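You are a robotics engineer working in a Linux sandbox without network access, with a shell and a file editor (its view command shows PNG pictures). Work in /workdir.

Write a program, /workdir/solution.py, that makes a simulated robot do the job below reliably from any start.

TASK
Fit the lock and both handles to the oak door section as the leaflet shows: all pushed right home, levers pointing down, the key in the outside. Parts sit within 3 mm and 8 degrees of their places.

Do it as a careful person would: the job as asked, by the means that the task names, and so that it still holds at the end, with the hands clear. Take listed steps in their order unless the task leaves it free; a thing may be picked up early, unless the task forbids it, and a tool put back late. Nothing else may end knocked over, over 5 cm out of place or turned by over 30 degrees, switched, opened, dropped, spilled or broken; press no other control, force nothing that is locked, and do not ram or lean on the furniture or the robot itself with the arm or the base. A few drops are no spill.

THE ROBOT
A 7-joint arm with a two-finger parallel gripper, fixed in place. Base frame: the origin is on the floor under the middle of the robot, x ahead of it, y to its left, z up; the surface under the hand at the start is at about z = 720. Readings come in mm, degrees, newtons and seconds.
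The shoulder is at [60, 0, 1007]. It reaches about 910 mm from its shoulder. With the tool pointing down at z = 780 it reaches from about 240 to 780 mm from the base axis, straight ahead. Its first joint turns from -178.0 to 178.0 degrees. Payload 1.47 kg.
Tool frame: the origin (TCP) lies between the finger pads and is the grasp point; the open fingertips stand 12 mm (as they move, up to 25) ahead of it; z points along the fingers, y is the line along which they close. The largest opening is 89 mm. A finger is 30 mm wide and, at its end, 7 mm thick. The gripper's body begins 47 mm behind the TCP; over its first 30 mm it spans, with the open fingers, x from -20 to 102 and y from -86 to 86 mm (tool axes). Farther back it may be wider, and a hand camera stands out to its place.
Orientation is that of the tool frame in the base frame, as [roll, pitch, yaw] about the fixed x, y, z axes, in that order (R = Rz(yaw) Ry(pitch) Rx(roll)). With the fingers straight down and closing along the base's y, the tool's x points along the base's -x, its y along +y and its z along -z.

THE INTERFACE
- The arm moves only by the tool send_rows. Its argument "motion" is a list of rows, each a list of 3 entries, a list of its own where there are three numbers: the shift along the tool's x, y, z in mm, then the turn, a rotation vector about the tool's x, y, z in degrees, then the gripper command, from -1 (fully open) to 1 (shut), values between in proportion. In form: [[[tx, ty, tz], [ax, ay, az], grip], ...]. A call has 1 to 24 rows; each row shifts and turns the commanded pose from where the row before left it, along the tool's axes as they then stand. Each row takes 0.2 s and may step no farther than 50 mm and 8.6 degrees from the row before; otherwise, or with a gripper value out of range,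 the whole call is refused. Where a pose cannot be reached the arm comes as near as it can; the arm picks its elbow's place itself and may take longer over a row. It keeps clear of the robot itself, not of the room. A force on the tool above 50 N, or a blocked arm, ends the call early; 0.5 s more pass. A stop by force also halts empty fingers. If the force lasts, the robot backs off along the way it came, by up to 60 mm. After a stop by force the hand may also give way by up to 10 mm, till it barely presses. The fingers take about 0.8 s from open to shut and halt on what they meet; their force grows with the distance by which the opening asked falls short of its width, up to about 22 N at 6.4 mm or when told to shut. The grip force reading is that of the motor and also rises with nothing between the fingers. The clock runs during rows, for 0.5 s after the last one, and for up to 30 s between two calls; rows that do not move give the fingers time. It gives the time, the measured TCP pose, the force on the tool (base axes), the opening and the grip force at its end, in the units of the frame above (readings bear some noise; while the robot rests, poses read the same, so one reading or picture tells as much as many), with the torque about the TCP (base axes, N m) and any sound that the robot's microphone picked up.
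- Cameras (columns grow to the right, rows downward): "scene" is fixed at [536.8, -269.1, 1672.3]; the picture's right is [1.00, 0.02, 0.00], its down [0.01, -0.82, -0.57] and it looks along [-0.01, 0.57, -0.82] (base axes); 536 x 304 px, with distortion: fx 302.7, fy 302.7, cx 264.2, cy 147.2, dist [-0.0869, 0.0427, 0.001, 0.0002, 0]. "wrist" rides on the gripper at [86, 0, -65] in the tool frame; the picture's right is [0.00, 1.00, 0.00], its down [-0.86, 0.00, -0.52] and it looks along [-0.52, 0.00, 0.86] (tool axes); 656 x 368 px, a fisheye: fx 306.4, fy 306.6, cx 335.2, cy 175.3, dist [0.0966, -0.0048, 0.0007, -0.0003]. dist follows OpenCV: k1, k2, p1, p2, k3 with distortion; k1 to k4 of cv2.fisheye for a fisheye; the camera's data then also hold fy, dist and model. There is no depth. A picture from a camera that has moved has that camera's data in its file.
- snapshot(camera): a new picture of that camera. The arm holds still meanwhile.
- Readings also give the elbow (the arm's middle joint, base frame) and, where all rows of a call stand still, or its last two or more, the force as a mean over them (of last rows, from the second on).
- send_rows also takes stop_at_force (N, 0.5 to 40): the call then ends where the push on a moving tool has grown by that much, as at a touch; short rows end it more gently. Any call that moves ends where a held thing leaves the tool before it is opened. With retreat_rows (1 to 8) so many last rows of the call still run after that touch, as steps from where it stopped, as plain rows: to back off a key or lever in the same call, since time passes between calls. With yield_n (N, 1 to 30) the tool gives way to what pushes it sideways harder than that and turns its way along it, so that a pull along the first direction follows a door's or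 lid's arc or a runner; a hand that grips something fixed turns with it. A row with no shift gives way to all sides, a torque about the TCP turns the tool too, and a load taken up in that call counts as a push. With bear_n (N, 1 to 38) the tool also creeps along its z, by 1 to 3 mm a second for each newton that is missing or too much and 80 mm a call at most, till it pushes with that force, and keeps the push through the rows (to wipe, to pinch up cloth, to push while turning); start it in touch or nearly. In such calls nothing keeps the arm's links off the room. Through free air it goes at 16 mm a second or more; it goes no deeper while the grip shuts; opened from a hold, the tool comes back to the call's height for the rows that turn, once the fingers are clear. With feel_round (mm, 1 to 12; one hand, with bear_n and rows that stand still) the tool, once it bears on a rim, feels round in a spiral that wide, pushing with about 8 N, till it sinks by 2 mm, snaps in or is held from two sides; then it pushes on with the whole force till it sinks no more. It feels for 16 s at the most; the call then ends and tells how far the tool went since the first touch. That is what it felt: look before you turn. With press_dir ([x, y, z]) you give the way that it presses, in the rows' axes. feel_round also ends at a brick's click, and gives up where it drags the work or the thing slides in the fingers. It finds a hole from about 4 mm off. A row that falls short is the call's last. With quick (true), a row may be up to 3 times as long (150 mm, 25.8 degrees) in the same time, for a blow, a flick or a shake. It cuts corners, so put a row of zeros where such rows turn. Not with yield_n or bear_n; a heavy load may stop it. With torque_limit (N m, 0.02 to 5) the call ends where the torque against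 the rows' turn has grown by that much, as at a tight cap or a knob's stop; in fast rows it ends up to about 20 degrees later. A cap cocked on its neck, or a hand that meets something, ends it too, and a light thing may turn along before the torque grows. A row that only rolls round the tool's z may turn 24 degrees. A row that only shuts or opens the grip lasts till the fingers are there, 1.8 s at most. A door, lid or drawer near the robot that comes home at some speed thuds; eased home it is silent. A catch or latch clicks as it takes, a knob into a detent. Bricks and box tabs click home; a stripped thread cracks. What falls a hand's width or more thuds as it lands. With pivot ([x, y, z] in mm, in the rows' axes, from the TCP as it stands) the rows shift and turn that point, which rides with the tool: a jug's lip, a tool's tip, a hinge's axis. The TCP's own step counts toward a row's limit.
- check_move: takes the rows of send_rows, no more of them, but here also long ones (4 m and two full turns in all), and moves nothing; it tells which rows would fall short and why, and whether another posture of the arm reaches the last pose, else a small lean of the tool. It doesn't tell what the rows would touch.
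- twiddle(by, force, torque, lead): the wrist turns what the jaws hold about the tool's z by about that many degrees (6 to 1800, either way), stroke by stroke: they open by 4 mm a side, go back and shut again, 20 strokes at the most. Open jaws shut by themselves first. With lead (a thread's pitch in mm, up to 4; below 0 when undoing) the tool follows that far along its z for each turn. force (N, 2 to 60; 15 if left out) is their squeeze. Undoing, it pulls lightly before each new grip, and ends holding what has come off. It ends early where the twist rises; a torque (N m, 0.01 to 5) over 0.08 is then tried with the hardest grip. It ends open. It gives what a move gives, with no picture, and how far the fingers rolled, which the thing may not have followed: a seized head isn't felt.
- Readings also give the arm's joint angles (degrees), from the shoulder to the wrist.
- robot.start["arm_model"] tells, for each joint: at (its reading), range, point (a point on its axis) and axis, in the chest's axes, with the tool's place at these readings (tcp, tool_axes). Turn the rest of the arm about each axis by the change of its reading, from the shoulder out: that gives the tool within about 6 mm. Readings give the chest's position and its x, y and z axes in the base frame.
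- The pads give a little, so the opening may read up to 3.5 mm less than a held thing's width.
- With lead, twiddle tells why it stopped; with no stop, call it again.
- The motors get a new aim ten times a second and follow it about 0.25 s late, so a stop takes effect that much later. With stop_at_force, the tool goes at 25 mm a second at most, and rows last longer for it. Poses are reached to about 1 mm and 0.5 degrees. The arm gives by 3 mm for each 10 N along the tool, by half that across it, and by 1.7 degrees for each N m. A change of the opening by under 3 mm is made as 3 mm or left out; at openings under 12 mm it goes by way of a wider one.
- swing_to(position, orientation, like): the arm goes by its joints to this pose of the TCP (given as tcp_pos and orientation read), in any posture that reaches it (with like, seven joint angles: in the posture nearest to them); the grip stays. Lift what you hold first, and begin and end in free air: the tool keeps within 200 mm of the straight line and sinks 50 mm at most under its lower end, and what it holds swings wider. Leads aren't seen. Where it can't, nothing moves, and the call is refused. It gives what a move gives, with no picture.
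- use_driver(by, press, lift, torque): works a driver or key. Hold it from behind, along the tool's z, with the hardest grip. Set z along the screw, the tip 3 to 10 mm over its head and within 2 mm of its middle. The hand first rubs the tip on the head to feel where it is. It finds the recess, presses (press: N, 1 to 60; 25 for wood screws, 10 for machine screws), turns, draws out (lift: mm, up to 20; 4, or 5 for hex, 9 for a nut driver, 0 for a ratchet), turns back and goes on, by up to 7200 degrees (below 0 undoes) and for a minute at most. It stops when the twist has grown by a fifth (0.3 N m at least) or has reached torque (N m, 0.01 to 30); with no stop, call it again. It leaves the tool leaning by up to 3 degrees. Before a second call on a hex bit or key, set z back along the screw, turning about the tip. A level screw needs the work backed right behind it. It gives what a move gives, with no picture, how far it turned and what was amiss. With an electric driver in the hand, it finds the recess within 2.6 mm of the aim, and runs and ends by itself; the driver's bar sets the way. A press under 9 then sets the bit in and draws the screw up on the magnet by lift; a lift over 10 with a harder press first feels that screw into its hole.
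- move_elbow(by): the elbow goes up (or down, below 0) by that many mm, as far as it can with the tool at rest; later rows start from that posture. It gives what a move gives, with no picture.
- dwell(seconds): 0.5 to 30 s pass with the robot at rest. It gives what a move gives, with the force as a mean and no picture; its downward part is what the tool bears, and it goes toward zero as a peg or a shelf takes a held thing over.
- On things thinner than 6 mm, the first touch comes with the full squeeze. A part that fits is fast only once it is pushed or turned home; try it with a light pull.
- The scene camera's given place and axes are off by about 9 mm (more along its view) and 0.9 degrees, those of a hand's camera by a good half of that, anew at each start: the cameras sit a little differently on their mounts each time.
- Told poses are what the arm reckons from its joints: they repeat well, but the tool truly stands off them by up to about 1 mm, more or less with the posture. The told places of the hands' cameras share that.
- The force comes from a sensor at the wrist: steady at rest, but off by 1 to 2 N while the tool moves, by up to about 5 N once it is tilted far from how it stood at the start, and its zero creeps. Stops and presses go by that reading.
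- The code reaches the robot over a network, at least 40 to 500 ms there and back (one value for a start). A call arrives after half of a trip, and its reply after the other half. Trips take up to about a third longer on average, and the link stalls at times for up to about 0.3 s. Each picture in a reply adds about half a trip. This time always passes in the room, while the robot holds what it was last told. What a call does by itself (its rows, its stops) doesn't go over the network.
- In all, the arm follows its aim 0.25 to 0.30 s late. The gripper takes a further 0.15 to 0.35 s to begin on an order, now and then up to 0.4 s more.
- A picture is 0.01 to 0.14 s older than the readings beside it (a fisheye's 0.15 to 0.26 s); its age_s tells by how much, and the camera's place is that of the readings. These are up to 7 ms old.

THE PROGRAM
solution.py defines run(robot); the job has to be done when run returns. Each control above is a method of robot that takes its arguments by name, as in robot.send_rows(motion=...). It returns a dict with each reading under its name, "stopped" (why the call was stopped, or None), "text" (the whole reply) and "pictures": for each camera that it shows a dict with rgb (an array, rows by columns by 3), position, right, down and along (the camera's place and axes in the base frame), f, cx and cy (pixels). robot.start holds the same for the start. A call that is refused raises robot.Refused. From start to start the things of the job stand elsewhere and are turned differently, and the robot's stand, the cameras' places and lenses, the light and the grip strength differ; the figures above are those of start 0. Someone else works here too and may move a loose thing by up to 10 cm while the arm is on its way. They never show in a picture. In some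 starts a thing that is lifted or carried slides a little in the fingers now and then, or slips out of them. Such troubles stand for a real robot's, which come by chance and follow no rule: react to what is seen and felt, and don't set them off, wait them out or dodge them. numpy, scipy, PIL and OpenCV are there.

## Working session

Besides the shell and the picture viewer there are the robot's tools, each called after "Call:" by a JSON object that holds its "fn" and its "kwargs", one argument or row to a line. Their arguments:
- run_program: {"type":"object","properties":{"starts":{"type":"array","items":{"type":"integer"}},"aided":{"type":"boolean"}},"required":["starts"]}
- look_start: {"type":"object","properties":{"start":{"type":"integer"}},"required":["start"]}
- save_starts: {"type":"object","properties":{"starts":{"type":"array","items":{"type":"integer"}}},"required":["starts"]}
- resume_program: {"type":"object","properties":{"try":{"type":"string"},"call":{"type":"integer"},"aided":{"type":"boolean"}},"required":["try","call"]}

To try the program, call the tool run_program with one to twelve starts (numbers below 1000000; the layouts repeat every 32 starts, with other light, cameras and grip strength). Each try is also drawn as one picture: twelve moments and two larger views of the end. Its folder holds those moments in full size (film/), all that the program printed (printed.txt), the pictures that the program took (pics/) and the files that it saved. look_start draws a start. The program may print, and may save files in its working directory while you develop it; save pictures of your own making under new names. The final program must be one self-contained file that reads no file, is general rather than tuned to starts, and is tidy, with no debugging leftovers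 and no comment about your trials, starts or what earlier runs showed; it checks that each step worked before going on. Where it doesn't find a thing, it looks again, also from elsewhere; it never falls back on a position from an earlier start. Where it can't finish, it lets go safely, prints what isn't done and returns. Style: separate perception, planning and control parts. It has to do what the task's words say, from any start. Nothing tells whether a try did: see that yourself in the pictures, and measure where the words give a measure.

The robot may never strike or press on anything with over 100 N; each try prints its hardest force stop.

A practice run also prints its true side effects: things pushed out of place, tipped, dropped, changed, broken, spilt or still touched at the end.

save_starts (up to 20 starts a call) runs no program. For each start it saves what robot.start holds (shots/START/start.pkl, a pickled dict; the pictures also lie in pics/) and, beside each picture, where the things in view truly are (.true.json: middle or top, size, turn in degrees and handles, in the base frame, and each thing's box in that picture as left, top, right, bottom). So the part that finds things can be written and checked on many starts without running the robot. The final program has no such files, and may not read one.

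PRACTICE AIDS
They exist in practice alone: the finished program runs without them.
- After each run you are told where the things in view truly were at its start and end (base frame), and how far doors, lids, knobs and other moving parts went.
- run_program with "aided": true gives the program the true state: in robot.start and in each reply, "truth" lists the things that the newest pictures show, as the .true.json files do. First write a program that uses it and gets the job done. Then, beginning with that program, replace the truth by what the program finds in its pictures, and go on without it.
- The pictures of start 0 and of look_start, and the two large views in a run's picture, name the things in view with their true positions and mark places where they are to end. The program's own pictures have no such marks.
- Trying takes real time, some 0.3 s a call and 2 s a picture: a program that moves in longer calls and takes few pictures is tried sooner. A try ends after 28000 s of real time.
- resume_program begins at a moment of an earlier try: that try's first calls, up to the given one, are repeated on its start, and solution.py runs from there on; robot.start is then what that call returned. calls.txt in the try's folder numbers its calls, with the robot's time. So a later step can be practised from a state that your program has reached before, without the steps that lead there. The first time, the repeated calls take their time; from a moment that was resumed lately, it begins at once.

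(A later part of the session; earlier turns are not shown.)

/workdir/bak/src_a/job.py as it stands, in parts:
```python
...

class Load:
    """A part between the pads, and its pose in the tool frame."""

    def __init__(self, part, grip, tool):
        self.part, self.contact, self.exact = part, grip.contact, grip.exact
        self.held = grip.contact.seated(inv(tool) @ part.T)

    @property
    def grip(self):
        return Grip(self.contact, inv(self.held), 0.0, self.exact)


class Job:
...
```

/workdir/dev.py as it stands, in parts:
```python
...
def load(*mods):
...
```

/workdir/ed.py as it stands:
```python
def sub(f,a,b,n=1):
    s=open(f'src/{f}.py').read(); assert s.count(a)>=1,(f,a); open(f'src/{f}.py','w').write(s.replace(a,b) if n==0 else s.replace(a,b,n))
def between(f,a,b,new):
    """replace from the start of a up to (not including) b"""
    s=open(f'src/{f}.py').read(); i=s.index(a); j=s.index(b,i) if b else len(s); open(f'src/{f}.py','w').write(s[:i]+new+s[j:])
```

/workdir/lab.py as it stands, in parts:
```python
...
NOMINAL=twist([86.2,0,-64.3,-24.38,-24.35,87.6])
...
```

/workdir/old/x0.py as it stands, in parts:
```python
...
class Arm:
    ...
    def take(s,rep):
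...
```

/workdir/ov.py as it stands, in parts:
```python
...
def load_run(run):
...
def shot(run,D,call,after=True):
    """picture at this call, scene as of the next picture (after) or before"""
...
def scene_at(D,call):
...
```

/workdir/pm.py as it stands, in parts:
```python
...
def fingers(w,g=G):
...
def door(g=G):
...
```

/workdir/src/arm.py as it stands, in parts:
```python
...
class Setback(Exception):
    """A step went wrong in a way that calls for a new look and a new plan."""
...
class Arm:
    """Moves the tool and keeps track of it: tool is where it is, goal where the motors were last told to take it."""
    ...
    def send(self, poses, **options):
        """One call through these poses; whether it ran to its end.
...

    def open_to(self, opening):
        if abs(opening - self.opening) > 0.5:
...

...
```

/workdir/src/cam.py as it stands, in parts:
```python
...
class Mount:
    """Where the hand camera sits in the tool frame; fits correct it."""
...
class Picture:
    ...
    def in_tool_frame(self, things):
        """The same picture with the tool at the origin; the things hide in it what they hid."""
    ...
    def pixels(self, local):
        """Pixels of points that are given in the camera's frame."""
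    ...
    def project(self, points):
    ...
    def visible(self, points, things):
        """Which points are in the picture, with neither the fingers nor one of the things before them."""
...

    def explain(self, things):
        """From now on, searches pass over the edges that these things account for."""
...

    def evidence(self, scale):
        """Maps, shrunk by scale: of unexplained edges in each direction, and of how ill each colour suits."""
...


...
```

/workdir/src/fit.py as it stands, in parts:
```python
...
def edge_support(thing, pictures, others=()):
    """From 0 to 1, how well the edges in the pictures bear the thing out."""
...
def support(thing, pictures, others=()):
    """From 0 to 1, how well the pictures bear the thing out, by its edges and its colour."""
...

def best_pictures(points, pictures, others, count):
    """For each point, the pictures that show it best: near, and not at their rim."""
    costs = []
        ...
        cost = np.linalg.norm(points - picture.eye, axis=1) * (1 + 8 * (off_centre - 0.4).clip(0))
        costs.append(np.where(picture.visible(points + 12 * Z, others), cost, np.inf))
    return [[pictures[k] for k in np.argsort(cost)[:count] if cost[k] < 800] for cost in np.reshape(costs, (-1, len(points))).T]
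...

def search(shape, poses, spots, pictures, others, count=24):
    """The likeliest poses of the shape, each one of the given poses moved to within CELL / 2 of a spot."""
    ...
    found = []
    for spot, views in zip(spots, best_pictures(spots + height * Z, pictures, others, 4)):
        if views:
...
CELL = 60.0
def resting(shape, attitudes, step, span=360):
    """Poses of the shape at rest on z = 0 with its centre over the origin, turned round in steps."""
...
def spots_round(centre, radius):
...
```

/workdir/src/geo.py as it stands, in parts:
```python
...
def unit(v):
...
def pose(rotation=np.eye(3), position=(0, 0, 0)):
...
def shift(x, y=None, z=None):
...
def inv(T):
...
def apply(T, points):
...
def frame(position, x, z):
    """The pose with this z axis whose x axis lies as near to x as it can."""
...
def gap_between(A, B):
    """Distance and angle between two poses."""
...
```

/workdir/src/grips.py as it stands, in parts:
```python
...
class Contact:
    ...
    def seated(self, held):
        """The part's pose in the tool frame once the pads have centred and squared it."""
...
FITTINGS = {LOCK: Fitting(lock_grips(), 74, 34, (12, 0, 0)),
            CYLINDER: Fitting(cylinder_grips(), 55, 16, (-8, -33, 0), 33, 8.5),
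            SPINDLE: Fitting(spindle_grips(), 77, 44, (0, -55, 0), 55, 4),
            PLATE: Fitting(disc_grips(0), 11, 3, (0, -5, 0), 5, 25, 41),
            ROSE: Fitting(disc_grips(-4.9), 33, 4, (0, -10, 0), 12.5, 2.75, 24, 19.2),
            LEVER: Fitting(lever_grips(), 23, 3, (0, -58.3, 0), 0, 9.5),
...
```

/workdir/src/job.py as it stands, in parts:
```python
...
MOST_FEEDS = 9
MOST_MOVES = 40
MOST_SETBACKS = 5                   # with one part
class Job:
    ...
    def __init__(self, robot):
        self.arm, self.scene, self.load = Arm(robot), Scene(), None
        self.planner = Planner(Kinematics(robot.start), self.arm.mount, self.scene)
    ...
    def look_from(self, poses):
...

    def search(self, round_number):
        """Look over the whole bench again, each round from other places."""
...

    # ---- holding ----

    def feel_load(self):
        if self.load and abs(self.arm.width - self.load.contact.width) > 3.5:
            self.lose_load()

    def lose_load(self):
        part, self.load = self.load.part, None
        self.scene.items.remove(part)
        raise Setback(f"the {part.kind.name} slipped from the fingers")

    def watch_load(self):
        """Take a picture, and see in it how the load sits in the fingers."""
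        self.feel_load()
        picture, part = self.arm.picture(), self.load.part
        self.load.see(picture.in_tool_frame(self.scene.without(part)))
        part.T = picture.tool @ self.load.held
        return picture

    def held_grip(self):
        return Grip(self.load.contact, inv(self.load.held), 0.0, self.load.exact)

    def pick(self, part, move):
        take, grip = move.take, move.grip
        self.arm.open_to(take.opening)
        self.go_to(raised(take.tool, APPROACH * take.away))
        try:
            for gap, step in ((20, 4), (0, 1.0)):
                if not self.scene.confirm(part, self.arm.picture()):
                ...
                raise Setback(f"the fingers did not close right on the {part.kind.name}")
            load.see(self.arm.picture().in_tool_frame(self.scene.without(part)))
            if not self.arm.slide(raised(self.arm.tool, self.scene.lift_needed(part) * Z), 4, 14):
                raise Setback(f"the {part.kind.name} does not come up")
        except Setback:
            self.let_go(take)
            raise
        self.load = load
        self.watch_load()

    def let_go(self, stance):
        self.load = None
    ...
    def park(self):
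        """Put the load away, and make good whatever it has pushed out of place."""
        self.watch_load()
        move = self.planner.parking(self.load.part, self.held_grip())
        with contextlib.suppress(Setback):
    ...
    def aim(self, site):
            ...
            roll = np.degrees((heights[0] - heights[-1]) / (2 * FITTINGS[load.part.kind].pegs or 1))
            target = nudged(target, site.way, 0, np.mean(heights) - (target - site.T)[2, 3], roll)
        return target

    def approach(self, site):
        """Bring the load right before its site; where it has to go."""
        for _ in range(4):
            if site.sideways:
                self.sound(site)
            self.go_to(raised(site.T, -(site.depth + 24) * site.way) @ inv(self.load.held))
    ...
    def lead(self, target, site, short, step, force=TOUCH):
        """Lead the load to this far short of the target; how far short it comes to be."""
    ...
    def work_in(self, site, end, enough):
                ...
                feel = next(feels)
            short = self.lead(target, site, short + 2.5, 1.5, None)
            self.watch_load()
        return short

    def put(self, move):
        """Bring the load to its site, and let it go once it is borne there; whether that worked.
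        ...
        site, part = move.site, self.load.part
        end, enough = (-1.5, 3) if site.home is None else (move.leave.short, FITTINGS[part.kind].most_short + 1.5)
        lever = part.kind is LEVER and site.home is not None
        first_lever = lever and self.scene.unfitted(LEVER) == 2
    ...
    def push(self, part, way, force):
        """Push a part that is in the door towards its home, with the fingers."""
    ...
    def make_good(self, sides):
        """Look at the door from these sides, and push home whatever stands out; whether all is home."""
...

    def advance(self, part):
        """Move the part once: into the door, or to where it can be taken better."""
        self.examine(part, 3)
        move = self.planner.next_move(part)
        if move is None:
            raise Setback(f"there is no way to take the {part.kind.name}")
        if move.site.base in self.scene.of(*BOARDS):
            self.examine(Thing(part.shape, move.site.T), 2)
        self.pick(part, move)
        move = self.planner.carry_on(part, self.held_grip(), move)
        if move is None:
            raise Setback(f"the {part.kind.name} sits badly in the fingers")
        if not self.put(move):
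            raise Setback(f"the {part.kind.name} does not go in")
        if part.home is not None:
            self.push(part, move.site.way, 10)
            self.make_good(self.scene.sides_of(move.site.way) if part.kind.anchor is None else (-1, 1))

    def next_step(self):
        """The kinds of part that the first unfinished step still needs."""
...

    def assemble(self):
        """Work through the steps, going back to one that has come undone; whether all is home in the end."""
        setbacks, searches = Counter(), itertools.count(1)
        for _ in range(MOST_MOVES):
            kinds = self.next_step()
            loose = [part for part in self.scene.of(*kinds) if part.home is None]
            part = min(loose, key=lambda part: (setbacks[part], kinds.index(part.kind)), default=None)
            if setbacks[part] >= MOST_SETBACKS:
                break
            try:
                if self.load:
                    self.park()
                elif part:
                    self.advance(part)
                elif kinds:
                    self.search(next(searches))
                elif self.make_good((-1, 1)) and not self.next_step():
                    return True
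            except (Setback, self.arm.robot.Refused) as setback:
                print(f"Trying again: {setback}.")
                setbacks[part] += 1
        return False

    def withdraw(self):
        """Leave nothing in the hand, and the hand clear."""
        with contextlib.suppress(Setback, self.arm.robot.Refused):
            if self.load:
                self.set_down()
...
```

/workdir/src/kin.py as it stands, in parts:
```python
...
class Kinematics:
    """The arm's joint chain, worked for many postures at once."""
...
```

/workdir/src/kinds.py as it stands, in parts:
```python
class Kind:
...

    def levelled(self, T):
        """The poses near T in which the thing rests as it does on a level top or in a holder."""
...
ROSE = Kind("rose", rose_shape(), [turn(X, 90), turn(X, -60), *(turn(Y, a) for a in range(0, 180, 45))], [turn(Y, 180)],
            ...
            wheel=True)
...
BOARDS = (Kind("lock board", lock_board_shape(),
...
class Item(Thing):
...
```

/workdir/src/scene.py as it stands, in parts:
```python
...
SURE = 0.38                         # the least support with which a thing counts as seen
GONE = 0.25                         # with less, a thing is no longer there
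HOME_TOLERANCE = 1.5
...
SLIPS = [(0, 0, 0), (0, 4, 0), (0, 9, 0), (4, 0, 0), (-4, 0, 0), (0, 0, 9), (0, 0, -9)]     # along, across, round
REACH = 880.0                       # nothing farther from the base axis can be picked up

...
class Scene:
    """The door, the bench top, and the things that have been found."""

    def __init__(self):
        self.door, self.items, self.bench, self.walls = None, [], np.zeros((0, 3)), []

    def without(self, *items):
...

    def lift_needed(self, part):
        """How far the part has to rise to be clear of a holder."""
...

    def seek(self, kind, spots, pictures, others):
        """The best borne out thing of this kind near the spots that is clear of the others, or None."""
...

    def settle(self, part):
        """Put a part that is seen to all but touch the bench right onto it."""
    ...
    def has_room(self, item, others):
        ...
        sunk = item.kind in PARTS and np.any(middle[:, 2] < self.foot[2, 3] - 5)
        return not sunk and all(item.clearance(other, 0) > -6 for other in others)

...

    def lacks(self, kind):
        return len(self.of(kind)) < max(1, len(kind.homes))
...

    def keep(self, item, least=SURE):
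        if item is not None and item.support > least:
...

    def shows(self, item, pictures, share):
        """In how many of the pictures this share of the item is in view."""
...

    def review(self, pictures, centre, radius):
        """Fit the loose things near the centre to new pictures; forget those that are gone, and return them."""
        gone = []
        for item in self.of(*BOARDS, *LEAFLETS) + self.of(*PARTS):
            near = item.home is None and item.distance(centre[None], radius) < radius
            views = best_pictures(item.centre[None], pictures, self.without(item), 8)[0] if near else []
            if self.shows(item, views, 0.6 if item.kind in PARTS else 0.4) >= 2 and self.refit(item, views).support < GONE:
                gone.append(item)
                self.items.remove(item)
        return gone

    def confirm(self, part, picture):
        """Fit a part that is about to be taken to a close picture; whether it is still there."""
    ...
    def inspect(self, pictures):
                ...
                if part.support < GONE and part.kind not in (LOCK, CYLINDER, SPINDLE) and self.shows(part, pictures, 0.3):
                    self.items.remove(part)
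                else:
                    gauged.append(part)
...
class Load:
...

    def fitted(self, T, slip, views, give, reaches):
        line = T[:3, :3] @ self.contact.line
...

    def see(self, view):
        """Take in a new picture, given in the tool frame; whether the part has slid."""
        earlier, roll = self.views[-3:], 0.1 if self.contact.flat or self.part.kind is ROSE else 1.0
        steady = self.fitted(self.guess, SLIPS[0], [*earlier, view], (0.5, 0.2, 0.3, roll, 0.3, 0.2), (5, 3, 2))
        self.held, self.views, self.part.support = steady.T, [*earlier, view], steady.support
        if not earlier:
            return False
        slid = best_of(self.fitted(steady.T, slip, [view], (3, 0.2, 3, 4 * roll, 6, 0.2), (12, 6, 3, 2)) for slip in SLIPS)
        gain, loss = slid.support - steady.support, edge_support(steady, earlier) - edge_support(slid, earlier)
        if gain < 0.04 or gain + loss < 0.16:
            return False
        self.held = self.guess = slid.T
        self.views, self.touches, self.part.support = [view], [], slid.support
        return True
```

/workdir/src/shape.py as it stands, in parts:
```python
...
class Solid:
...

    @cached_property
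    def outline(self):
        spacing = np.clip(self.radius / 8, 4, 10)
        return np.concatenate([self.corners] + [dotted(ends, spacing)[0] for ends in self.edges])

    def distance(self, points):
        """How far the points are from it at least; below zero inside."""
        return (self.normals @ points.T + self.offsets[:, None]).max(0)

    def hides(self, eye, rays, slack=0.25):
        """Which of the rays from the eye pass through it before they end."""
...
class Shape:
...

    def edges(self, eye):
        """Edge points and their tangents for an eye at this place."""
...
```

```bash
cd /workdir && grep -h "survey\|found" runs/042_start*/log.txt runs/037_start*/log.txt | cut -c1-230 | grep -v "found [a-z ]*board\|found lock b" | head -50; cat > t49.py <<'E'
from ov import *
for s in range(32):
    st=pickle.load(open(f'/workdir/shots/{s}/start.pkl','rb')); sc=Scene(); pl=Planner(Kinematics(st),Mount(NOMINAL.copy()),sc)
    T=pose(Rotation.from_euler("xyz", st["orientation"], degrees=True).as_matrix(), st["tcp_pos"]); q=np.array(st['joint angles']); out=[]
    for G in list(next(pl.door_searches())[0])[:2]:
        legs=pl.route(T,q,G,88.8,[]); P=np.array([p for l in legs for p in l.poses]); out.append((len(legs),round(P[:,2,3].min()),round(steepness(P).max()))); T=G; q=pl.postures([G])[0][0]
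    print(s,out,end='; ')
E
python3 t49.py
```

```text
[33] survey door [477.3 328.6 910.1] 0.71 lock 0.55 cyli 0.68 leaf 0.69 leaf 0.73 keyh 0.62 lock 0.68 keyh 0.55 cyli 0.65 spin 0.67 key 0.76 leve 0.53 leve 0.47 rose 0.53 rose 0.52 48s
[35] survey door [470.1 -55.5 910.2] 0.78 lock 0.62 cyli 0.70 leaf 0.67 leaf 0.72 keyh 0.65 lock 0.75 keyh 0.64 cyli 0.75 spin 0.69 key 0.77 leve 0.55 leve 0.49 rose 0.72 rose 0.56 47s
[77]  found lock 0.65 [83. 98. 16.] 4s
[597]  found keyhol 0.66 [  -3. -264.   34.] 1s
[654]  found keyhol 0.79 [-42.  95.   5.] 10s
[33] survey door [512.7 363.3 909.3] 0.71 lock 0.59 cyli 0.68 leaf 0.66 leaf 0.63 keyh 0.62 lock 0.73 keyh 0.63 cyli 0.72 spin 0.67 key 0.78 leve 0.62 leve 0.54 rose 0.66 rose 0.48 52s
[1001]  found lever 0.57 [-172.  116.    9.] lever 0.57 [-172.  116.    9.] 7s
[33] survey door [335.4 399.9 909.8] 0.68 lock 0.52 cyli 0.60 leaf 0.70 leaf 0.54 leve 0.42 keyh 0.54 leve 0.47 keyh 0.55 cyli 0.63 spin 0.66 key 0.74 lock 0.63 rose 0.39 rose 0.35 44s
[33] survey door [442.3 434.6 910.2] 0.75 lock 0.66 cyli 0.71 leaf 0.69 leaf 0.77 leve 0.50 keyh 0.69 keyh 0.62 cyli 0.74 spin 0.71 key 0.78 lock 0.75 leve 0.55 rose 0.56 rose 0.48 50s
[33] survey door [406.7 399.5 910.2] 0.73 lock 0.56 cyli 0.68 leaf 0.65 leaf 0.72 keyh 0.61 lock 0.70 keyh 0.60 cyli 0.65 spin 0.62 key 0.73 leve 0.56 leve 0.55 rose 0.52 rose 0.52 50s
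[732]  found lever 0.57 [-111. -185.   25.] lever 0.58 [-60. -86.  20.] 10s
[33] survey door [371.8 435.1 909.9] 0.79 lock 0.67 cyli 0.70 leaf 0.69 leaf 0.70 leve 0.57 keyh 0.66 keyh 0.65 cyli 0.71 spin 0.67 key 0.76 lock 0.67 leve 0.56 rose 0.82 rose 0.56 56s
[33] survey door [300.9 505.2 910.3] 0.65 lock 0.69 cyli 0.61 leaf 0.65 leaf 0.77 keyh 0.61 keyh 0.56 cyli 0.68 spin 0.68 key 0.76 lock 0.75 leve 0.59 leve 0.48 rose 0.63 rose 0.50 60s
[989]  found lever 0.45 [ -61. -128.    9.] 3s
[35] survey door [470.2 -55.5 909.9] 0.79 lock 0.62 cyli 0.69 leaf 0.61 leaf 0.72 keyh 0.66 lock 0.77 keyh 0.62 cyli 0.74 spin 0.69 key 0.77 leve 0.54 leve 0.50 rose 0.70 rose 0.54 51s
[33] survey door [441.7 434.6 910.1] 0.72 lock 0.54 cyli 0.64 leaf 0.72 leaf 0.77 keyh 0.63 lock 0.70 leve 0.58 keyh 0.49 cyli 0.67 spin 0.66 key 0.75 leve 0.61 rose 0.62 rose 0.48 49s
[563]  found keyhol 0.64 [ 79. 266.  21.] 4s
[763]  found lever 0.61 [-120.  122.   10.] 5s
[33] survey door [512.8 363.2 909.3] 0.71 lock 0.60 cyli 0.69 leaf 0.68 leaf 0.63 keyh 0.60 lock 0.73 keyh 0.61 cyli 0.71 spin 0.67 key 0.77 leve 0.63 leve 0.53 rose 0.66 rose 0.48 55s
[33] survey door [441.8 364.4 910.1] 0.65 lock 0.51 cyli 0.64 leaf 0.68 leaf 0.73 leve 0.52 keyh 0.52 lock 0.70 keyh 0.57 cyli 0.62 spin 0.63 key 0.75 leve 0.50 rose 0.42 rose 0.55 50s
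0 [(1, 1129, 21), (1, 1129, 21)]; 1 [(1, 1129, 21), (1, 1129, 21)]; 2 [(1, 1129, 21), (1, 1129, 21)]; 3 [(1, 1129, 21), (1, 1129, 21)]; 4 [(1, 1129, 21), (1, 1129, 21)]; 5 [(1, 1129, 21), (1, 1129, 21)]; 6 [(1, 1124, 21), (1, 1129, 21)]; 7 [(1, 1129, 21), (1, 1129, 21)]; 8 [(1, 1129, 21), (1, 1129, 21)]; 9 [(1, 1096, 21), (1, 1129, 21)]; 10 [(1, 1114, 21), (1, 1129, 21)]; 11 [(3, 1088, 21), (1, 1129, 21)]; 12 [(1, 1128, 21), (1, 1129, 21)]; 13 [(3, 1129, 21), (1, 1129, 21)]; 14 [(2, 1096, 21), (1, 1129, 21)]; 15 [(1, 1127, 21), (1, 1129, 21)]; 16 [(4, 1095, 21), (1, 1129, 21)]; 17 [(1, 1128, 21), (1, 1129, 21)]; 18 [(3, 1110, 21), (1, 1129, 21)]; 19 [(1, 1109, 21), (1, 1129, 21)]; 20 [(1, 1129, 21), (1, 1129, 21)]; 21 [(3, 1129, 21), (1, 1129, 21)]; 22 [(1, 1093, 21), (1, 1129, 21)]; 23 [(1, 1129, 21), (1, 1129, 21)]; 24 [(3, 1129, 21), (1, 1129, 21)]; 25 [(2, 1129, 21), (1, 1129, 21)]; 26 [(1, 1129, 21), (1, 1129, 21)]; 27 [(1, 1116, 21), (1, 1129, 21)]; 28 [(1, 1129, 21), (1, 1129, 21)]; 29 [(3, 1126, 21), (1, 1129, 21)]; 30 [(1, 1129, 21), (1, 1129, 21)]; 31 [(1, 1111, 21), (1, 1129, 21)]; 
```

```bash
cd /workdir && python3 - <<'E'
from ov import *
import re,collections
R=collections.defaultdict(list)
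for f in glob.glob('runs/042_start*/log.txt')+glob.glob('runs/037_start*/log.txt'):
    cur=None
    for l in open(f):
        if '== ' in l: cur=l.split('== ')[1][:6].split(' at')[0].strip()
        if ' review' in l and cur:
            v=[float(s) for n,s in re.findall(r'([a-z]+) (\d\.\d\d) d',l) if n[:3]==cur[:3] and (n=='key')==(cur[:4]=='key ' or cur=='key')]
            if v: R[cur[:4]].append(max(v))
            cur=None
for k,v in R.items(): print(k,len(v),np.sort(v)[:8],np.median(v))
# support of parts in empty homes
for r in ('042_start0','042_start3','042_start7','042_start8'):
    D=load_run(r); c0=min(D['states']); sc,pl,st=scene_at(D,c0); P=[shot(r,D,s['call'])[0] for s in D['shots'] if s['call']<=c0][-4:]; out=[]
    for kind in PARTS:
        for k in range(len(kind.homes)):
            it=Item(kind,sc.door.T@kind.homes[k]); it.home=k; sc.gauge(it,P); out.append(f'{kind.name[:4]} {it.support:.2f}@{sc.shortfall(it):.0f}')
    print(r,*out)
E
grep -h "inspect" runs/042_start{0,7}/log.txt | tail -3 | cut -c1-300; grep -h SLID runs/0[34]*/log.txt | cut -c1-110
```

```text
lock 17 [0.5  0.57 0.57 0.59 0.59 0.59 0.6  0.6 ] 0.6
cyli 12 [0.58 0.61 0.64 0.65 0.65 0.66 0.67 0.68] 0.665
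spin 12 [0.5  0.53 0.54 0.54 0.55 0.55 0.55 0.56] 0.55
keyh 27 [0.17 0.51 0.52 0.52 0.52 0.53 0.53 0.53] 0.55
rose 38 [0.37 0.39 0.4  0.41 0.42 0.43 0.43 0.44] 0.5
leve 52 [0.11 0.12 0.38 0.45 0.46 0.47 0.48 0.48] 0.56
key 8 [0.68 0.7  0.71 0.72 0.73 0.74 0.75 0.75] 0.725
042_start0 lock 0.51@0 leve 0.21@-9 leve 0.23@-9 cyli 0.30@11 spin 0.08@19 key 0.19@21 keyh 0.26@-10 keyh 0.30@-10 rose 0.15@22 rose 0.15@21
042_start3 lock 0.51@1 leve 0.15@-1 leve 0.15@-10 cyli 0.30@11 spin 0.07@2 key 0.20@-9 keyh 0.18@9 keyh 0.25@-10 rose 0.12@21 rose 0.15@21
042_start7 lock 0.46@0 leve 0.13@23 leve 0.14@1 cyli 0.28@11 spin 0.06@20 key 0.16@-5 keyh 0.30@-10 keyh 0.31@-10 rose 0.12@21 rose 0.13@21
042_start8 lock 0.50@0 leve 0.17@-9 leve 0.18@-9 cyli 0.31@18 spin 0.08@2 key 0.20@13 keyh 0.20@-9 keyh 0.29@-10 rose 0.15@22 rose 0.14@15
[756]  inspect 4 lever0 0.47 -0.8(-0.1) keyhol1 0.55 -0.7(0.4) lever1 0.49 -0.7(1.5) keyhol0 0.54 -0.2(-0.8) cylind0 0.61 -0.1(-0.3) lock0 0.62 -0.1(0.1) rose1 0.56 0.3(1.3) rose0 0.58 0.7(-0.9) PROUD [] LOST [] 3s
[824]  inspect 4 lever0 0.50 -1.2(-0.1) keyhol1 0.55 -0.8(-0.3) lever1 0.48 -0.8(1.5) keyhol0 0.41 -1.3(-1.6) cylind0 0.57 0.0(-0.3) key0 0.64 -0.3(-0.5) lock0 0.62 -0.3(0.1) rose1 0.59 0.3(1.3) rose0 0.60 0.4(-0.9) PROUD [] LOST [] 3s
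[834]  inspect 4 lever0 0.52 -1.3(-0.1) keyhol1 0.53 -0.9(-0.3) lever1 0.48 -0.6(1.5) keyhol0 0.42 -1.4(-1.6) cylind0 0.62 0.2(-0.3) key0 0.63 -0.4(-0.5) lock0 0.62 -0.4(0.1) rose1 0.60 0.4(1.3) rose0 0.58 0.6(-0.9) PROUD [] LOST [] 3s
[277]  held 0.61 w49.7 [  0.   -0.1   1.4 -12.3  -0.8   0.3] err [ 1.  -0.3 -0.2] SLID
[415]  held 0.47 w49.7 [0.  0.1 0.6 2.5 0.2 0.1] err [ 0.   0.6 -0.5] SLID
[435]  held 0.32 w49.7 [ 0.2 -1.8  5.8 15.5 -1.6 -0.1] err [0.1 0.4 2.6] SLID
[446]  held 0.26 w49.7 [ 0.1 -2.5  1.4  1.3 -6.3 -0. ] err [-0.   1.2 -0.1] SLID
[743]  held 0.22 w49.7 [ 0.3 -1.8  8.1  4.4  2.6  0.1] err [  0.6   3.7 -12.1] SLID
[783]  held 0.38 w49.7 [ 0.5 -0.5 -8.8 -6.3 -2.  -0.4] err [ 0.8  4.1 -3.4] SLID
[813]  held 0.38 w49.7 [ 0.5 -2.3 -5.8 17.6 -0.5  0.4] err [ 1.1 10.6  4.3] SLID
[815]  held 0.37 w49.7 [ 0.1  8.1  2.9 -4.   0.3 -0.1] err [ 1.4  3.4 -1.2] SLID
[818]  held 0.35 w49.7 [-0.4  4.2 -2.1 -2.1  0.4 -0.1] err [ 0.9 -1.   1. ] SLID
[935]  held 0.32 w49.7 [ 1.2  5.8  6.8 -8.7  1.3  1.7] err [0.1 1.7 1.8] SLID
[937]  held 0.37 w49.7 [ 0.1  2.   0.8  1.2 -0.6 -0.3] err [0.1 2.8 1.7] SLID
[940]  held 0.31 w49.7 [-0.1 -0.1  0.4 -4.8  1.6  0.8] err [0.6 1.7 2.4] SLID
[959]  held 0.21 w49.7 [-0.2  1.6  0.   6.9 -1.9 -0.7] err [0.2 3.1 1.9] SLID
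[1208]  held 0.29 w49.7 [ 0.2 -1.5 -9.7 -3.2 -3.8  0. ] err [  0.5  -2.9 -11.9] SLID
[1240]  held 0.38 w49.7 [  1.3   1.1  11.5 -12.9   1.7   1.1] err [ 0.7 -2.8 -1.8] SLID
[1245]  held 0.68 w49.7 [-0.1 -3.4  1.3 -1.7 -0.1  0.2] err [ 0.6 -5.2 -1. ] SLID
[1264]  held 0.45 w49.7 [-0.5  4.1  2.3  2.1 -4.3 -0.4] err [-0.2 -2.3 -0. ] SLID
[1269]  held 0.43 w49.7 [-0.4 -4.4 -3.1 -2.   0.5  0.1] err [ 0.4 -7.3 -2.4] SLID
[1294]  held 0.39 w49.7 [ 0.7  4.6  5.9  2.2 -0.  -0.4] err [ 0.6 -2.9  0.9] SLID
[311]  held 0.61 w49.6 [-0.2 -0.7  1.8 21.8 -1.   0.2] err [-0.3  0.6  0.2] SLID
[658]  held 0.33 w50.5 [-0.2 -1.3  2.6 -4.2 -7.4 -0.3] err [ 1.  -3.1 -1. ] SLID
[663]  held 0.57 w49.9 [ -0.1   1.6   0.9 -18.9   1.8  -1.1] err [ 0.3 -1.8  1.4] SLID
[678]  held 0.63 w49.6 [ -0.3   2.9   3.  -25.4  -2.5  -2.6] err [-0.1  0.1  1.3] SLID
[698]  held 0.57 w49.6 [ -0.1   0.2   2.  -16.8   0.5  -0.4] err [ 0.2 -1.4 -0.1] SLID
[718]  held 0.60 w49.6 [  0.    0.3   1.3 -10.7  -2.4   1. ] err [ 0.5 -0.7 -0.2] SLID
[836]  held 0.33 w49.6 [ 0.3  3.9  3.7 -9.7  0.1  0.2] err [-0.3  1.5  0.2] SLID
[841]  held 0.57 w49.6 [ -0.3  -1.4  -1.6 -18.4   1.   -0. ] err [ 0.  -0.2  0.2] SLID
[861]  held 0.37 w49.6 [-0.4 -0.7 -0.  10.9 11.2 -1.1] err [-1.  -1.6 -2.5] SLID
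[889]  held 0.29 w49.6 [-0.1  5.5  1.3  4.7 -0.3  0.7] err [-0.3 -0.6  0.7] SLID
[894]  held 0.42 w49.6 [ 1.   5.6 -5.4  2.   0.3  0.1] err [ 0.8  5.2 -4.9] SLID
[921]  held 0.30 w49.6 [ 1.6  7.4 -7.6  3.4  0.4  0.5] err [  2.6  12.3 -12.8] SLID
[994]  held 0.39 w49.6 [  0.    0.4  -2.  -10.2  -3.2  -0.2] err [ 0.2 -1.  -4.7] SLID
[999]  held 0.40 w49.6 [ 0.4  0.1  6.9 -5.1 -7.1 -0.5] err [ 0.5 -0.5  2.4] SLID
[136]  held 0.63 w32.7 [ 0.1  0.1 -3.5 -4.6 -1.  -0. ] err [-0.5  0.4  0.2] SLID
[310]  held 0.63 w49.8 [ 0.   0.9  0.5 -7.4  0.5 -0.1] err [ 0.3 -1.4 -0.5] SLID
[679]  held 0.45 w18.8 [13.9  0.6 -1.5  0.   9.3  3.5] err [-3.8 -6.3 -0.6] SLID
[860]  held 0.33 w18.8 [-0.  -1.2 -3.8 -1.7  0.1 -0. ] err [-0.3 -3.1  1.5] SLID
[1016]  held 0.44 w18.3 [-1.2  0.3 -1.6 -1.1  4.2 -0.8] err [ 0.2 -0.5  0.2] SLID
[60]  held 0.66 w22.0 [-0.1 -0.  -6.4  0.8  0.4  0.2] err [-0.6 -0.8 -1. ] SLID
[589]  held 0.51 w50.4 [ 0.3 -0.3 -0.4  0.4 -2.6 -0. ] err [ 0.1  0.2 -1. ] SLID
[674]  held 0.38 w18.7 [ 0.1 -0.4  0.4 -0.  -0.9 -0.1] err [ 0.8 -0.2  0.8] SLID
[798]  held 0.51 w18.7 [ 3.3  1.2 -2.3 -1.  -0.4 -4.1] err [ 0.4 -1.4  0.1] SLID
[834]  held 0.55 w18.7 [-0.  -0.9 -5.  -2.4 -0.1  0.1] err [-0.7  3.3  2.2] SLID
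[525]  held 0.53 w18.8 [ 0.1 -1.6 -6.5 -2.8 -0.1 -0.1] err [ 0.2 -4.1  2.2] SLID
[525]  held 0.53 w18.8 [ 0.  -1.6 -6.7 -2.9 -0.  -0. ] err [-0.3 -3.4  3.1] SLID
[761]  held 0.42 w18.8 [ 0.2 -0.8  0.5 -0.3 -0.7  0. ] err [-1.3  1.2  1.6] SLID
[130]  held 0.56 w74.1 [ 0.  -3.  -0.2 -0.1  0.1  1.2] err [-0.1 -0.7 -0.8] SLID
[500]  held 0.55 w49.8 [ 0.3 -6.7 -0.2 -2.8 -0.2 -1. ] err [-0.8  0.2 -1.4] SLID
[617]  held 0.54 w18.9 [-2.2  0.  -1.   0.1  0.7  3.7] err [-1.2  0.2 -1.7] SLID
[695]  held 0.69 w18.2 [-1.4  0.6 -4.  -0.5  0.2  0.7] err [-0.5 -1.2 -1.6] SLID
[733]  held 0.37 w18.9 [-0.1 -7.3 12.3 -2.7 -0.1 -0.1] err [  0.7 -10.9  -5.3] SLID
[705]  held 0.32 w18.7 [-0.1 -0.6  0.6 -0.1 -1.4  0.1] err [-0.5  1.8  2.4] SLID
[532]  held 0.68 w49.5 [ 0.1 -1.5 -0.8  0.9  0.   0.1] err [-0.2 -0.8 -0.5] SLID
[59]  held 0.64 w22.0 [-0.1 -0.1 -5.1  0.9  0.3  0. ] err [-0.6 -0.6 -0.1] SLID
[125]  held 0.59 w32.8 [ 0.   0.  -1.2 -2.1 -0.4  0.1] err [-0.3  0.2  0.6] SLID
[508]  held 0.52 w49.6 [-0.1  2.6 -1.1 -1.1  0.  -0.2] err [-0.3 -0.  -0.3] SLID
[582]  held 0.53 w18.4 [-6.9 -0.1 -0.9 -0.4  0.8  7.9] err [-0.4  0.7  0.3] SLID
[650]  held 0.54 w18.8 [-4.   0.5 -3.1 -0.5 -0.4  5.9] err [ 1.6 -0.7  0.3] SLID
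[656]  held 0.57 w18.4 [-1.6 -0.   0.2 -0.1  0.2  2. ] err [ 1.8 -1.1  0.2] SLID
[865]  held 0.56 w18.8 [-0.  -1.2 -2.8 -1.6 -0.1  0.1] err [-0.2 -2.   2. ] SLID
[951]  held 0.49 w18.8 [ 3.2 -0.   0.2 -0.   0.  -2.9] err [ 0.5 -0.4  0.1] SLID
[1001]  held 0.44 w18.8 [ 0.1  0.5 -0.4  0.2 -0.5  0.1] err [-0.7  0.9  0.9] SLID
[1018]  held 0.44 w18.8 [-0.   0.2 -7.6 -1.8 -0.6  0.1] err [-1.   2.3  2.2] SLID
```

```bash
cd /workdir && python3 - <<'E'
from ed import *
# ---- perception
between('cam','    def explain(self','    def evidence','''    def explain(self, things, backdrops=()):
        """From now on, searches pass over these things; of the backdrops, and of large flat tops, just over the edges."""
        self.free, self.maps = np.ones(self.rgb.shape[:2], np.uint8), {}
        for thing in [*self.blinds, *things]:
            for solid in thing.shape.solids if thing not in backdrops else ():
                outline = apply(inv(self.camera) @ thing.T, solid.outline)
                flat_top = thing.shape.radius > 150 and np.ptp(solid.corners[:, 2]) < 30
                if not flat_top and outline[:, 2].min() > 5:
                    cv2.fillConvexPoly(self.free, cv2.convexHull(self.pixels(outline).astype(np.int32)), 0)
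            points = apply(thing.T, thing.shape.points)
            for u, v in self.project(points[self.visible(points, [thing])]).astype(int):
                cv2.circle(self.free, (u, v), 2, 0, -1)
        self.free = cv2.erode(self.free, np.ones((5, 5)))

''')
sub('fit','''def best_pictures(points, pictures, others, count):
    """For each point, the pictures that show it best: near, and not at their rim."""''','''def best_pictures(points, pictures, others, count, margin=0):
    """For each point, the pictures that show it best: near, not at their rim, and with nothing more than margin before it."""''')
sub('fit','''picture.visible(points + 12 * Z, others)''','''picture.visible(points + 12 * Z + margin * unit(picture.eye - points), others)''')
sub('fit','''def search(shape, poses, spots, pictures, others, count=24):''','''def search(shape, poses, spots, pictures, others, margin=0, count=24):''')
sub('fit','''best_pictures(spots + height * Z, pictures, others, 4)''','''best_pictures(spots + height * Z, pictures, others, 4, margin)''')
sub('shape','''    def edges(self, eye):''','''    @cached_property
    def ledges(self):
        """Points along the middle of the solids' tops, where no other solid covers them."""
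        points = []
        for low, high in ((solid.corners.min(0), solid.corners.max(0)) for solid in self.solids):
            row = np.linspace(low[0], high[0], 2 * int((high[0] - low[0]) / 65) + 3)[1::2]
            points += [(x, (low[1] + high[1]) / 2, high[2]) for x in row]
        return np.array([point for point in points if self.distance(np.array([point]) + 3 * Z, 1) > 0])

    def edges(self, eye):''')
sub('kinds','''    def levelled(self, T):''','''    @cached_property
    def tumbles(self):
        """Poses in which the thing touches a level top in any attitude at all."""
        ups = [up for up in VIEW_DIRECTIONS if all(apply(twin, up) @ (3, 2, 9) <= up @ (3, 2, 9) + 1 for twin in self.twins)]
        return resting(self.shape, [inv(frame((0, 0, 0), X, up)) for up in ups], 15)

    def levelled(self, T):''')
sub('scene','''GONE = 0.25 ''','''PLAIN = 0.48                        # with more, there is no need to look for a better pose
GONE = 0.25 ''')
sub('scene','''    """The door, the bench top, and the things that have been found."""

    def __init__(self):
        self.door, self.items, self.bench, self.walls = None, [], np.zeros((0, 3)), []
''','''    """The door, the bench top, the things that have been found, and those that were where they no longer are."""

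    def __init__(self):
        self.door, self.items, self.bench, self.walls = None, [], np.zeros((0, 3)), []
        self.lost, self.refuted = [], []
''')
between('scene','    def seek(self','    def settle','''    def worth(self, item):
        """The item's support, less for each time that a close look has shown no such thing there."""
        return item.support - 0.12 * sum(other.kind is item.kind and np.linalg.norm(other.centre - item.centre) < 8 for other in self.refuted)

    def seek(self, kind, spots, pictures, others, tumbled=False):
        """The best borne out thing of this kind near the spots that is clear of the others, or None."""
        for picture in pictures:
            picture.explain(others, self.of(DOOR, *BOARDS) if tumbled else ())
        poses = search(kind.shape, kind.tumbles if tumbled else kind.rests, spots, pictures, others, 40 * tumbled)
        found = [self.weigh(Item(kind, T), pictures, others) for T in poses]
        found = sorted((item for item in found if self.has_room(item, others)), key=self.worth, reverse=True)
        found = [self.polish(item, pictures, others) for item in found[:4] if self.worth(item) > self.worth(found[0]) - 0.1]
        return max((item for item in found if self.has_room(item, others)), key=self.worth, default=None)

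    def seek_part(self, kind, pictures, centre, radius, others, tumbled):
        """The best borne out part of this kind round the centre: at rest on the level, or else, if asked, in any attitude."""
        found = self.seek(kind, self.resting_spots(centre, radius), pictures, others)
        if tumbled and (found is None or self.worth(found) < PLAIN):
            rival = self.seek(kind, self.odd_spots(centre, radius, others), pictures, others, True)
            if rival is not None and self.worth(rival) > max(SURE, 0 if found is None else self.worth(found) + 0.05):
                return rival
        return found

''')
sub('scene','''        return not sunk and all(item.clearance(other, 0) > -6 for other in others)''','''        cores = apply(item.T, item.shape.spheres[:, :3])
        return not sunk and all(item.clearance(other, 0) > -6 and (other.kind is not item.kind or other.distance(cores, 0) > -2) for other in others)''')
sub('scene','''    def lacks(self, kind):''','''    def odd_spots(self, centre, radius, others):
        """Spots round the centre near which a part could lean on one of the others, or lie on top of it."""
        beside = [spot for spot in self.resting_spots(centre, radius) if any(other.distance(spot[None] + 5 * Z, 70) < 70 for other in others)]
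        tops = np.concatenate([apply(thing.T, thing.shape.ledges) for thing in self.of(DOOR, *BOARDS)])
        near = np.linalg.norm((tops - centre)[:, :2], axis=1) < radius
        return np.r_[np.reshape(beside, (-1, 3)), tops[near & (tops[:, 2] > self.height + 14)]]

    def lacks(self, kind):''')
between('scene','    def keep(self','    def shows','''    def missing(self):
        return list(filter(self.lacks, BOARDS + LEAFLETS + PARTS))

    def keep(self, item, least=SURE):
        if item is not None and self.worth(item) > least:
            self.items.append(item)
        return item in self.items

    def forget(self, item):
        self.items.remove(item)
        self.lost.append(item)

    def find_missing(self, pictures, centre, radius, tumbled=False):
        """Search these pictures for all that isn't known: boards, leaflets, parts in their holders, loose parts."""
        for kind in filter(self.lacks, BOARDS + LEAFLETS):
            self.keep(self.seek(kind, spots_round(np.r_[centre[:2], self.foot[2, 3]], radius + 100), pictures, self.items), PLAIN)
        if not len(self.bench):
            self.map_bench(pictures)
        for board in self.of(*BOARDS):
            for kind, poses in board.kind.holders.items():
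                if self.lacks(kind):
                    held = [self.weigh(Item(kind, board.T @ T), pictures, self.items, SEATED) for T in poses]
                    best = self.polish(best_of(held), pictures, self.items, SEATED)
                    self.keep(best if self.has_room(best, self.without(board)) else None)
        for kind in PARTS:
            while self.lacks(kind) and self.keep(self.seek_part(kind, pictures, centre, radius, self.items, tumbled), 0.3):
                pass

    def find_hanging(self, part, pictures):
        """See whether a part that was lost on its way into the door has stayed in it."""
        if part.home is not None and self.lacks(part.kind):
            self.gauge(part, pictures)
            part.support = support(part, pictures, self.items)
            self.keep(part)

    def reconsider(self, part, pictures):
        """Give a part that the pictures bear out poorly a pose that they bear out clearly better, if there is one."""
        if part.support < SURE + 0.04:
            rival = self.seek_part(part.kind, pictures, part.centre, CELL, self.without(part), True)
            if rival is not None and rival.support > part.support + 0.08:
                part.T, part.support = rival.T, rival.support

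''')
between('scene','    def review(self','    def confirm','''    def review(self, pictures, centre, radius):
        """Fit the loose things near the centre to new pictures, and forget those that are gone."""
        for item in self.of(*BOARDS, *LEAFLETS) + self.of(*PARTS):
            near = item.home is None and item.distance(centre[None], radius) < radius
            views = best_pictures(item.centre[None], pictures, self.without(item), 8)[0] if near else []
            before = Item(item.kind, item.T)
            if self.shows(item, views, 0.6 if item.kind in PARTS else 0.4) >= 2 and self.refit(item, views).support < GONE:
                self.forget(item)
                self.refuted.append(before)

''')
sub('scene','''                    self.items.remove(part)
                else:''','''                    self.forget(part)
                else:''')
between('scene','class Load:','    def fitted(self, T, slip','''class Load:
    """A part between the pads. Its pose in the tool frame follows from where it lay and from the pictures since.

    A touch is the tool's pose when a point of the part met the door's top. After a long slide its pose is in doubt.
    """

    def __init__(self, part, grip, tool):
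        self.part, self.contact, self.exact = part, grip.contact, grip.exact
        self.held = self.guess = grip.contact.seated(inv(tool) @ part.T)
        self.views, self.touches, self.supports, self.in_doubt = [], [], [], False

''')
between('scene','    def see(self, view)',None,'''    def see(self, view):
        """Take in a new picture, given in the tool frame."""
        earlier, roll = self.views[-3:], 0.1 if self.contact.flat or self.part.kind is ROSE else 1.0
        seen = self.fitted(self.guess, SLIPS[0], [*earlier, view], (0.5, 0.2, 0.3, roll, 0.3, 0.2), (5, 3, 2))
        self.views = [*earlier, view]
        if earlier:
            slid = best_of(self.fitted(seen.T, slip, [view], (3, 0.2, 3, 4 * roll, 6, 0.2), (12, 6, 3, 2)) for slip in SLIPS)
            gain, loss = slid.support - seen.support, edge_support(seen, earlier) - edge_support(slid, earlier)
            if gain >= 0.04 and gain + loss >= 0.16:
                slide = gap_between(*(item.T @ shift(self.contact.point) for item in (seen, slid)))
                self.in_doubt |= bool(np.any(np.greater(slide, LONGEST_SLIDE)))
                seen, self.guess, self.views, self.touches = slid, slid.T, [view], []
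        self.held, self.part.support = seen.T, seen.support
        self.supports.append(seen.support)
        self.in_doubt |= seen.support < 0.48 * np.mean(self.supports[:2])
''')
sub('scene','''REACH = 880.0 ''','''LONGEST_SLIDE = 9.0, 14.0           # in the fingers, that pictures still follow
REACH = 880.0 ''')

# ---- control
between('job','    def search(self','    # ---- holding','''    def search(self, pictures=()):
        """Look for what is missing: round the place where it was lost, or else over the whole bench, each time from other places."""
        lost, self.scene.lost = self.scene.lost, []
        self.searches = 0 if lost else self.searches + 1
        centre, radius = (np.r_[lost[0].centre[:2], self.scene.height], 250) if lost else (self.scene.door.centre, BENCH_RADIUS)
        at_door = self.scene.door.distance(centre[None], 160) < 160
        pictures = [*pictures, *self.look_from(self.planner.wide_views(centre) if lost else self.planner.bench_views(self.searches))]
        close = self.look_from(self.planner.door_views((-1, 1))) if at_door else []
        self.scene.review(pictures + close, centre, radius)
        if not lost:
            self.scene.map_bench(pictures)
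        for item in lost if close else ():
            self.scene.find_hanging(item, close)
        self.scene.find_missing(pictures + close, centre, radius, tumbled=True)
        self.scene.lost = []
        if close and self.scene.inspect(close):
            self.make_good((-1, 1))

    def examine(self, thing, count):
        """Look closely at this thing and its neighbours, and more widely for any that are gone."""
        pictures = self.look_from(self.planner.views_round(thing, count))
        self.scene.review(pictures, thing.centre, 130)
        if self.scene.lost:
            self.search(pictures)
            raise Setback("something is not where it was")
        return pictures

''')
between('job','    def feel_load(self)','    def held_grip','''    def feel_load(self):
        """Tell by the opening whether the load is still between the pads as it was."""
        if self.load and not self.load.in_doubt and abs(self.arm.width - self.load.contact.width) > 3.5:
            self.arm.rest(5)
            self.load.in_doubt = True
        if self.load and self.arm.width < 1.2:
            part, self.load, part.T = self.load.part, None, self.arm.tool @ self.load.held
            part.home = self.planner.entered(part)
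            self.scene.forget(part)
            self.arm.open_to(12)
            raise Setback(f"the {part.kind.name} slipped from the fingers")

    def watch_load(self):
        """Take a picture, and see in it how the load sits in the fingers."""
        self.feel_load()
        picture, part = self.arm.picture(), self.load.part
        self.load.see(picture.in_tool_frame(self.scene.without(part)))
        part.T = picture.tool @ self.load.held
        return picture

    def trust_load(self, site):
        """A load whose pose is in doubt goes nowhere but onto the bench."""
        if self.load.in_doubt and site.base is not None:
            raise Setback(f"the {self.load.part.kind.name} has moved far in the fingers")

''')
sub('job','''        self.arm, self.scene, self.load = Arm(robot), Scene(), None''','''        self.arm, self.scene, self.load, self.searches = Arm(robot), Scene(), None, 0''')
sub('job','''            load.see(self.arm.picture().in_tool_frame(self.scene.without(part)))
            if not self.arm.slide(raised(self.arm.tool, self.scene.lift_needed(part) * Z), 4, 14):
                raise Setback(f"the {part.kind.name} does not come up")
        except Setback:
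            self.let_go(take)
            raise
        self.load = load
        self.watch_load()
''','''            load.see(self.arm.picture().in_tool_frame(self.scene.without(part)))
            if not self.arm.slide(raised(self.arm.tool, take.lift), 4, 14) and self.arm.rest(5) > 1.2:
                raise Setback(f"the {part.kind.name} does not come up")
        except Setback:
            self.let_go(take)
            raise
        self.load = load
        self.watch_load()
''')
sub('arm','''    def open_to(self''','''    def rest(self, rows):
        """Hold still for so many rows; the opening then."""
        self.send([self.goal] * rows)
        return self.width

    def open_to(self''')
sub('job','''self.planner.parking(self.load.part, self.held_grip())''','''self.planner.parking(self.load.part, self.held_grip(), self.load.in_doubt)''')
sub('job','''                self.watch_load()
            self.arm.slide(raised(resting, 3 * Z)''','''                self.watch_load()
                self.trust_load(site)
            self.arm.slide(raised(resting, 3 * Z)''')
sub('job','''            target = nudged(target, site.way, 0, np.mean(heights) - (target - site.T)[2, 3], roll)
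        return target''','''            target = nudged(target, site.way, 0, np.mean(heights) - (target - site.T)[2, 3], roll)
            load.in_doubt |= abs(np.mean(heights)) > 5
        self.trust_load(site)
        return target''')
sub('job','''        for _ in range(4):
            if site.sideways:''','''        for _ in range(4):
            self.trust_load(site)
            if site.sideways:''')
sub('job','''            short = self.lead(target, site, short + 2.5, 1.5, None)
            self.watch_load()
''','''            short = self.lead(target, site, short + 2.5, 1.5, None)
            self.watch_load()
            if self.load.in_doubt:
                break
''')
sub('job','''        end, enough = (-1.5, 3) if site.home is None else (move.leave.short, FITTINGS[part.kind].most_short + 1.5)
''','''        end, enough = (move.leave.short, FITTINGS[part.kind].most_short + 1.5) if site.home is not None else (-1.5, 3) if site.base else (-6, 12)
''')
between('job','    def advance(self','    def next_step','''    def advance(self, part):
        """Move the part once: into the door, or to where it can be taken better."""
        self.scene.reconsider(part, self.examine(part, 3))
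        move = self.planner.next_move(part) or self.planner.clearing(part)
        if move is None:
            raise Setback(f"there is no way to take the {part.kind.name}")
        if move.site and move.site.base in self.scene.of(*BOARDS):
            self.examine(Thing(part.shape, move.site.T), 2)
        self.pick(part, move)
        move = move.site and self.planner.carry_on(part, self.held_grip(), move)
        if move is None:
            return self.park()
        if not self.put(move):
            raise Setback(f"the {part.kind.name} does not go in")
        if part.home is not None:
            self.push(part, move.site.way, 10)
            self.make_good(self.scene.sides_of(move.site.way) if part.kind.anchor is None else (-1, 1))

''')
between('job','    def assemble(self','    def withdraw','''    def assemble(self):
        """Work through the steps, going back to one that has come undone; whether all is home in the end."""
        setbacks = Counter()
        for _ in range(MOST_MOVES):
            kinds = self.next_step()
            loose = [part for part in self.scene.of(*kinds) if part.home is None and setbacks[part] < MOST_SETBACKS]
            part = min(loose, key=lambda part: (setbacks[part], not self.scene.at_door(part), kinds.index(part.kind)), default=None)
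            searches = MOST_SEARCHES if any(map(self.scene.lacks, kinds)) and not part else 2 * bool(kinds)
            try:
                if self.load:
                    self.park()
                elif self.scene.lost or self.scene.missing() and self.searches < searches:
                    self.search()
                elif part:
                    self.advance(part)
                elif kinds or setbacks[None] >= MOST_SETBACKS:
                    break
                elif self.make_good((-1, 1)) and not self.next_step():
                    return True
                else:
                    raise Setback("not all parts are home")
            except (Setback, self.arm.robot.Refused) as setback:
                print(f"Trying again: {setback}.")
                setbacks[part] += 1
        return False

''')
sub('job','MOST_MOVES = 40','MOST_MOVES = 90\nMOST_SEARCHES = 4                   # of the whole bench, for one part')
sub('scene','''    def lift_needed(self''','''    def at_door(self, item):
        return item.clearance(self.door, 30) < 30

    def lift_needed(self''')
E
grep -n "setbacks\[" src/job.py
```

```text
325:            loose = [part for part in self.scene.of(*kinds) if part.home is None and setbacks[part] < MOST_SETBACKS]
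326:            part = min(loose, key=lambda part: (setbacks[part], not self.scene.at_door(part), kinds.index(part.kind)), default=None)
335:                elif kinds or setbacks[None] >= MOST_SETBACKS:
343:                setbacks[part] += 1
```

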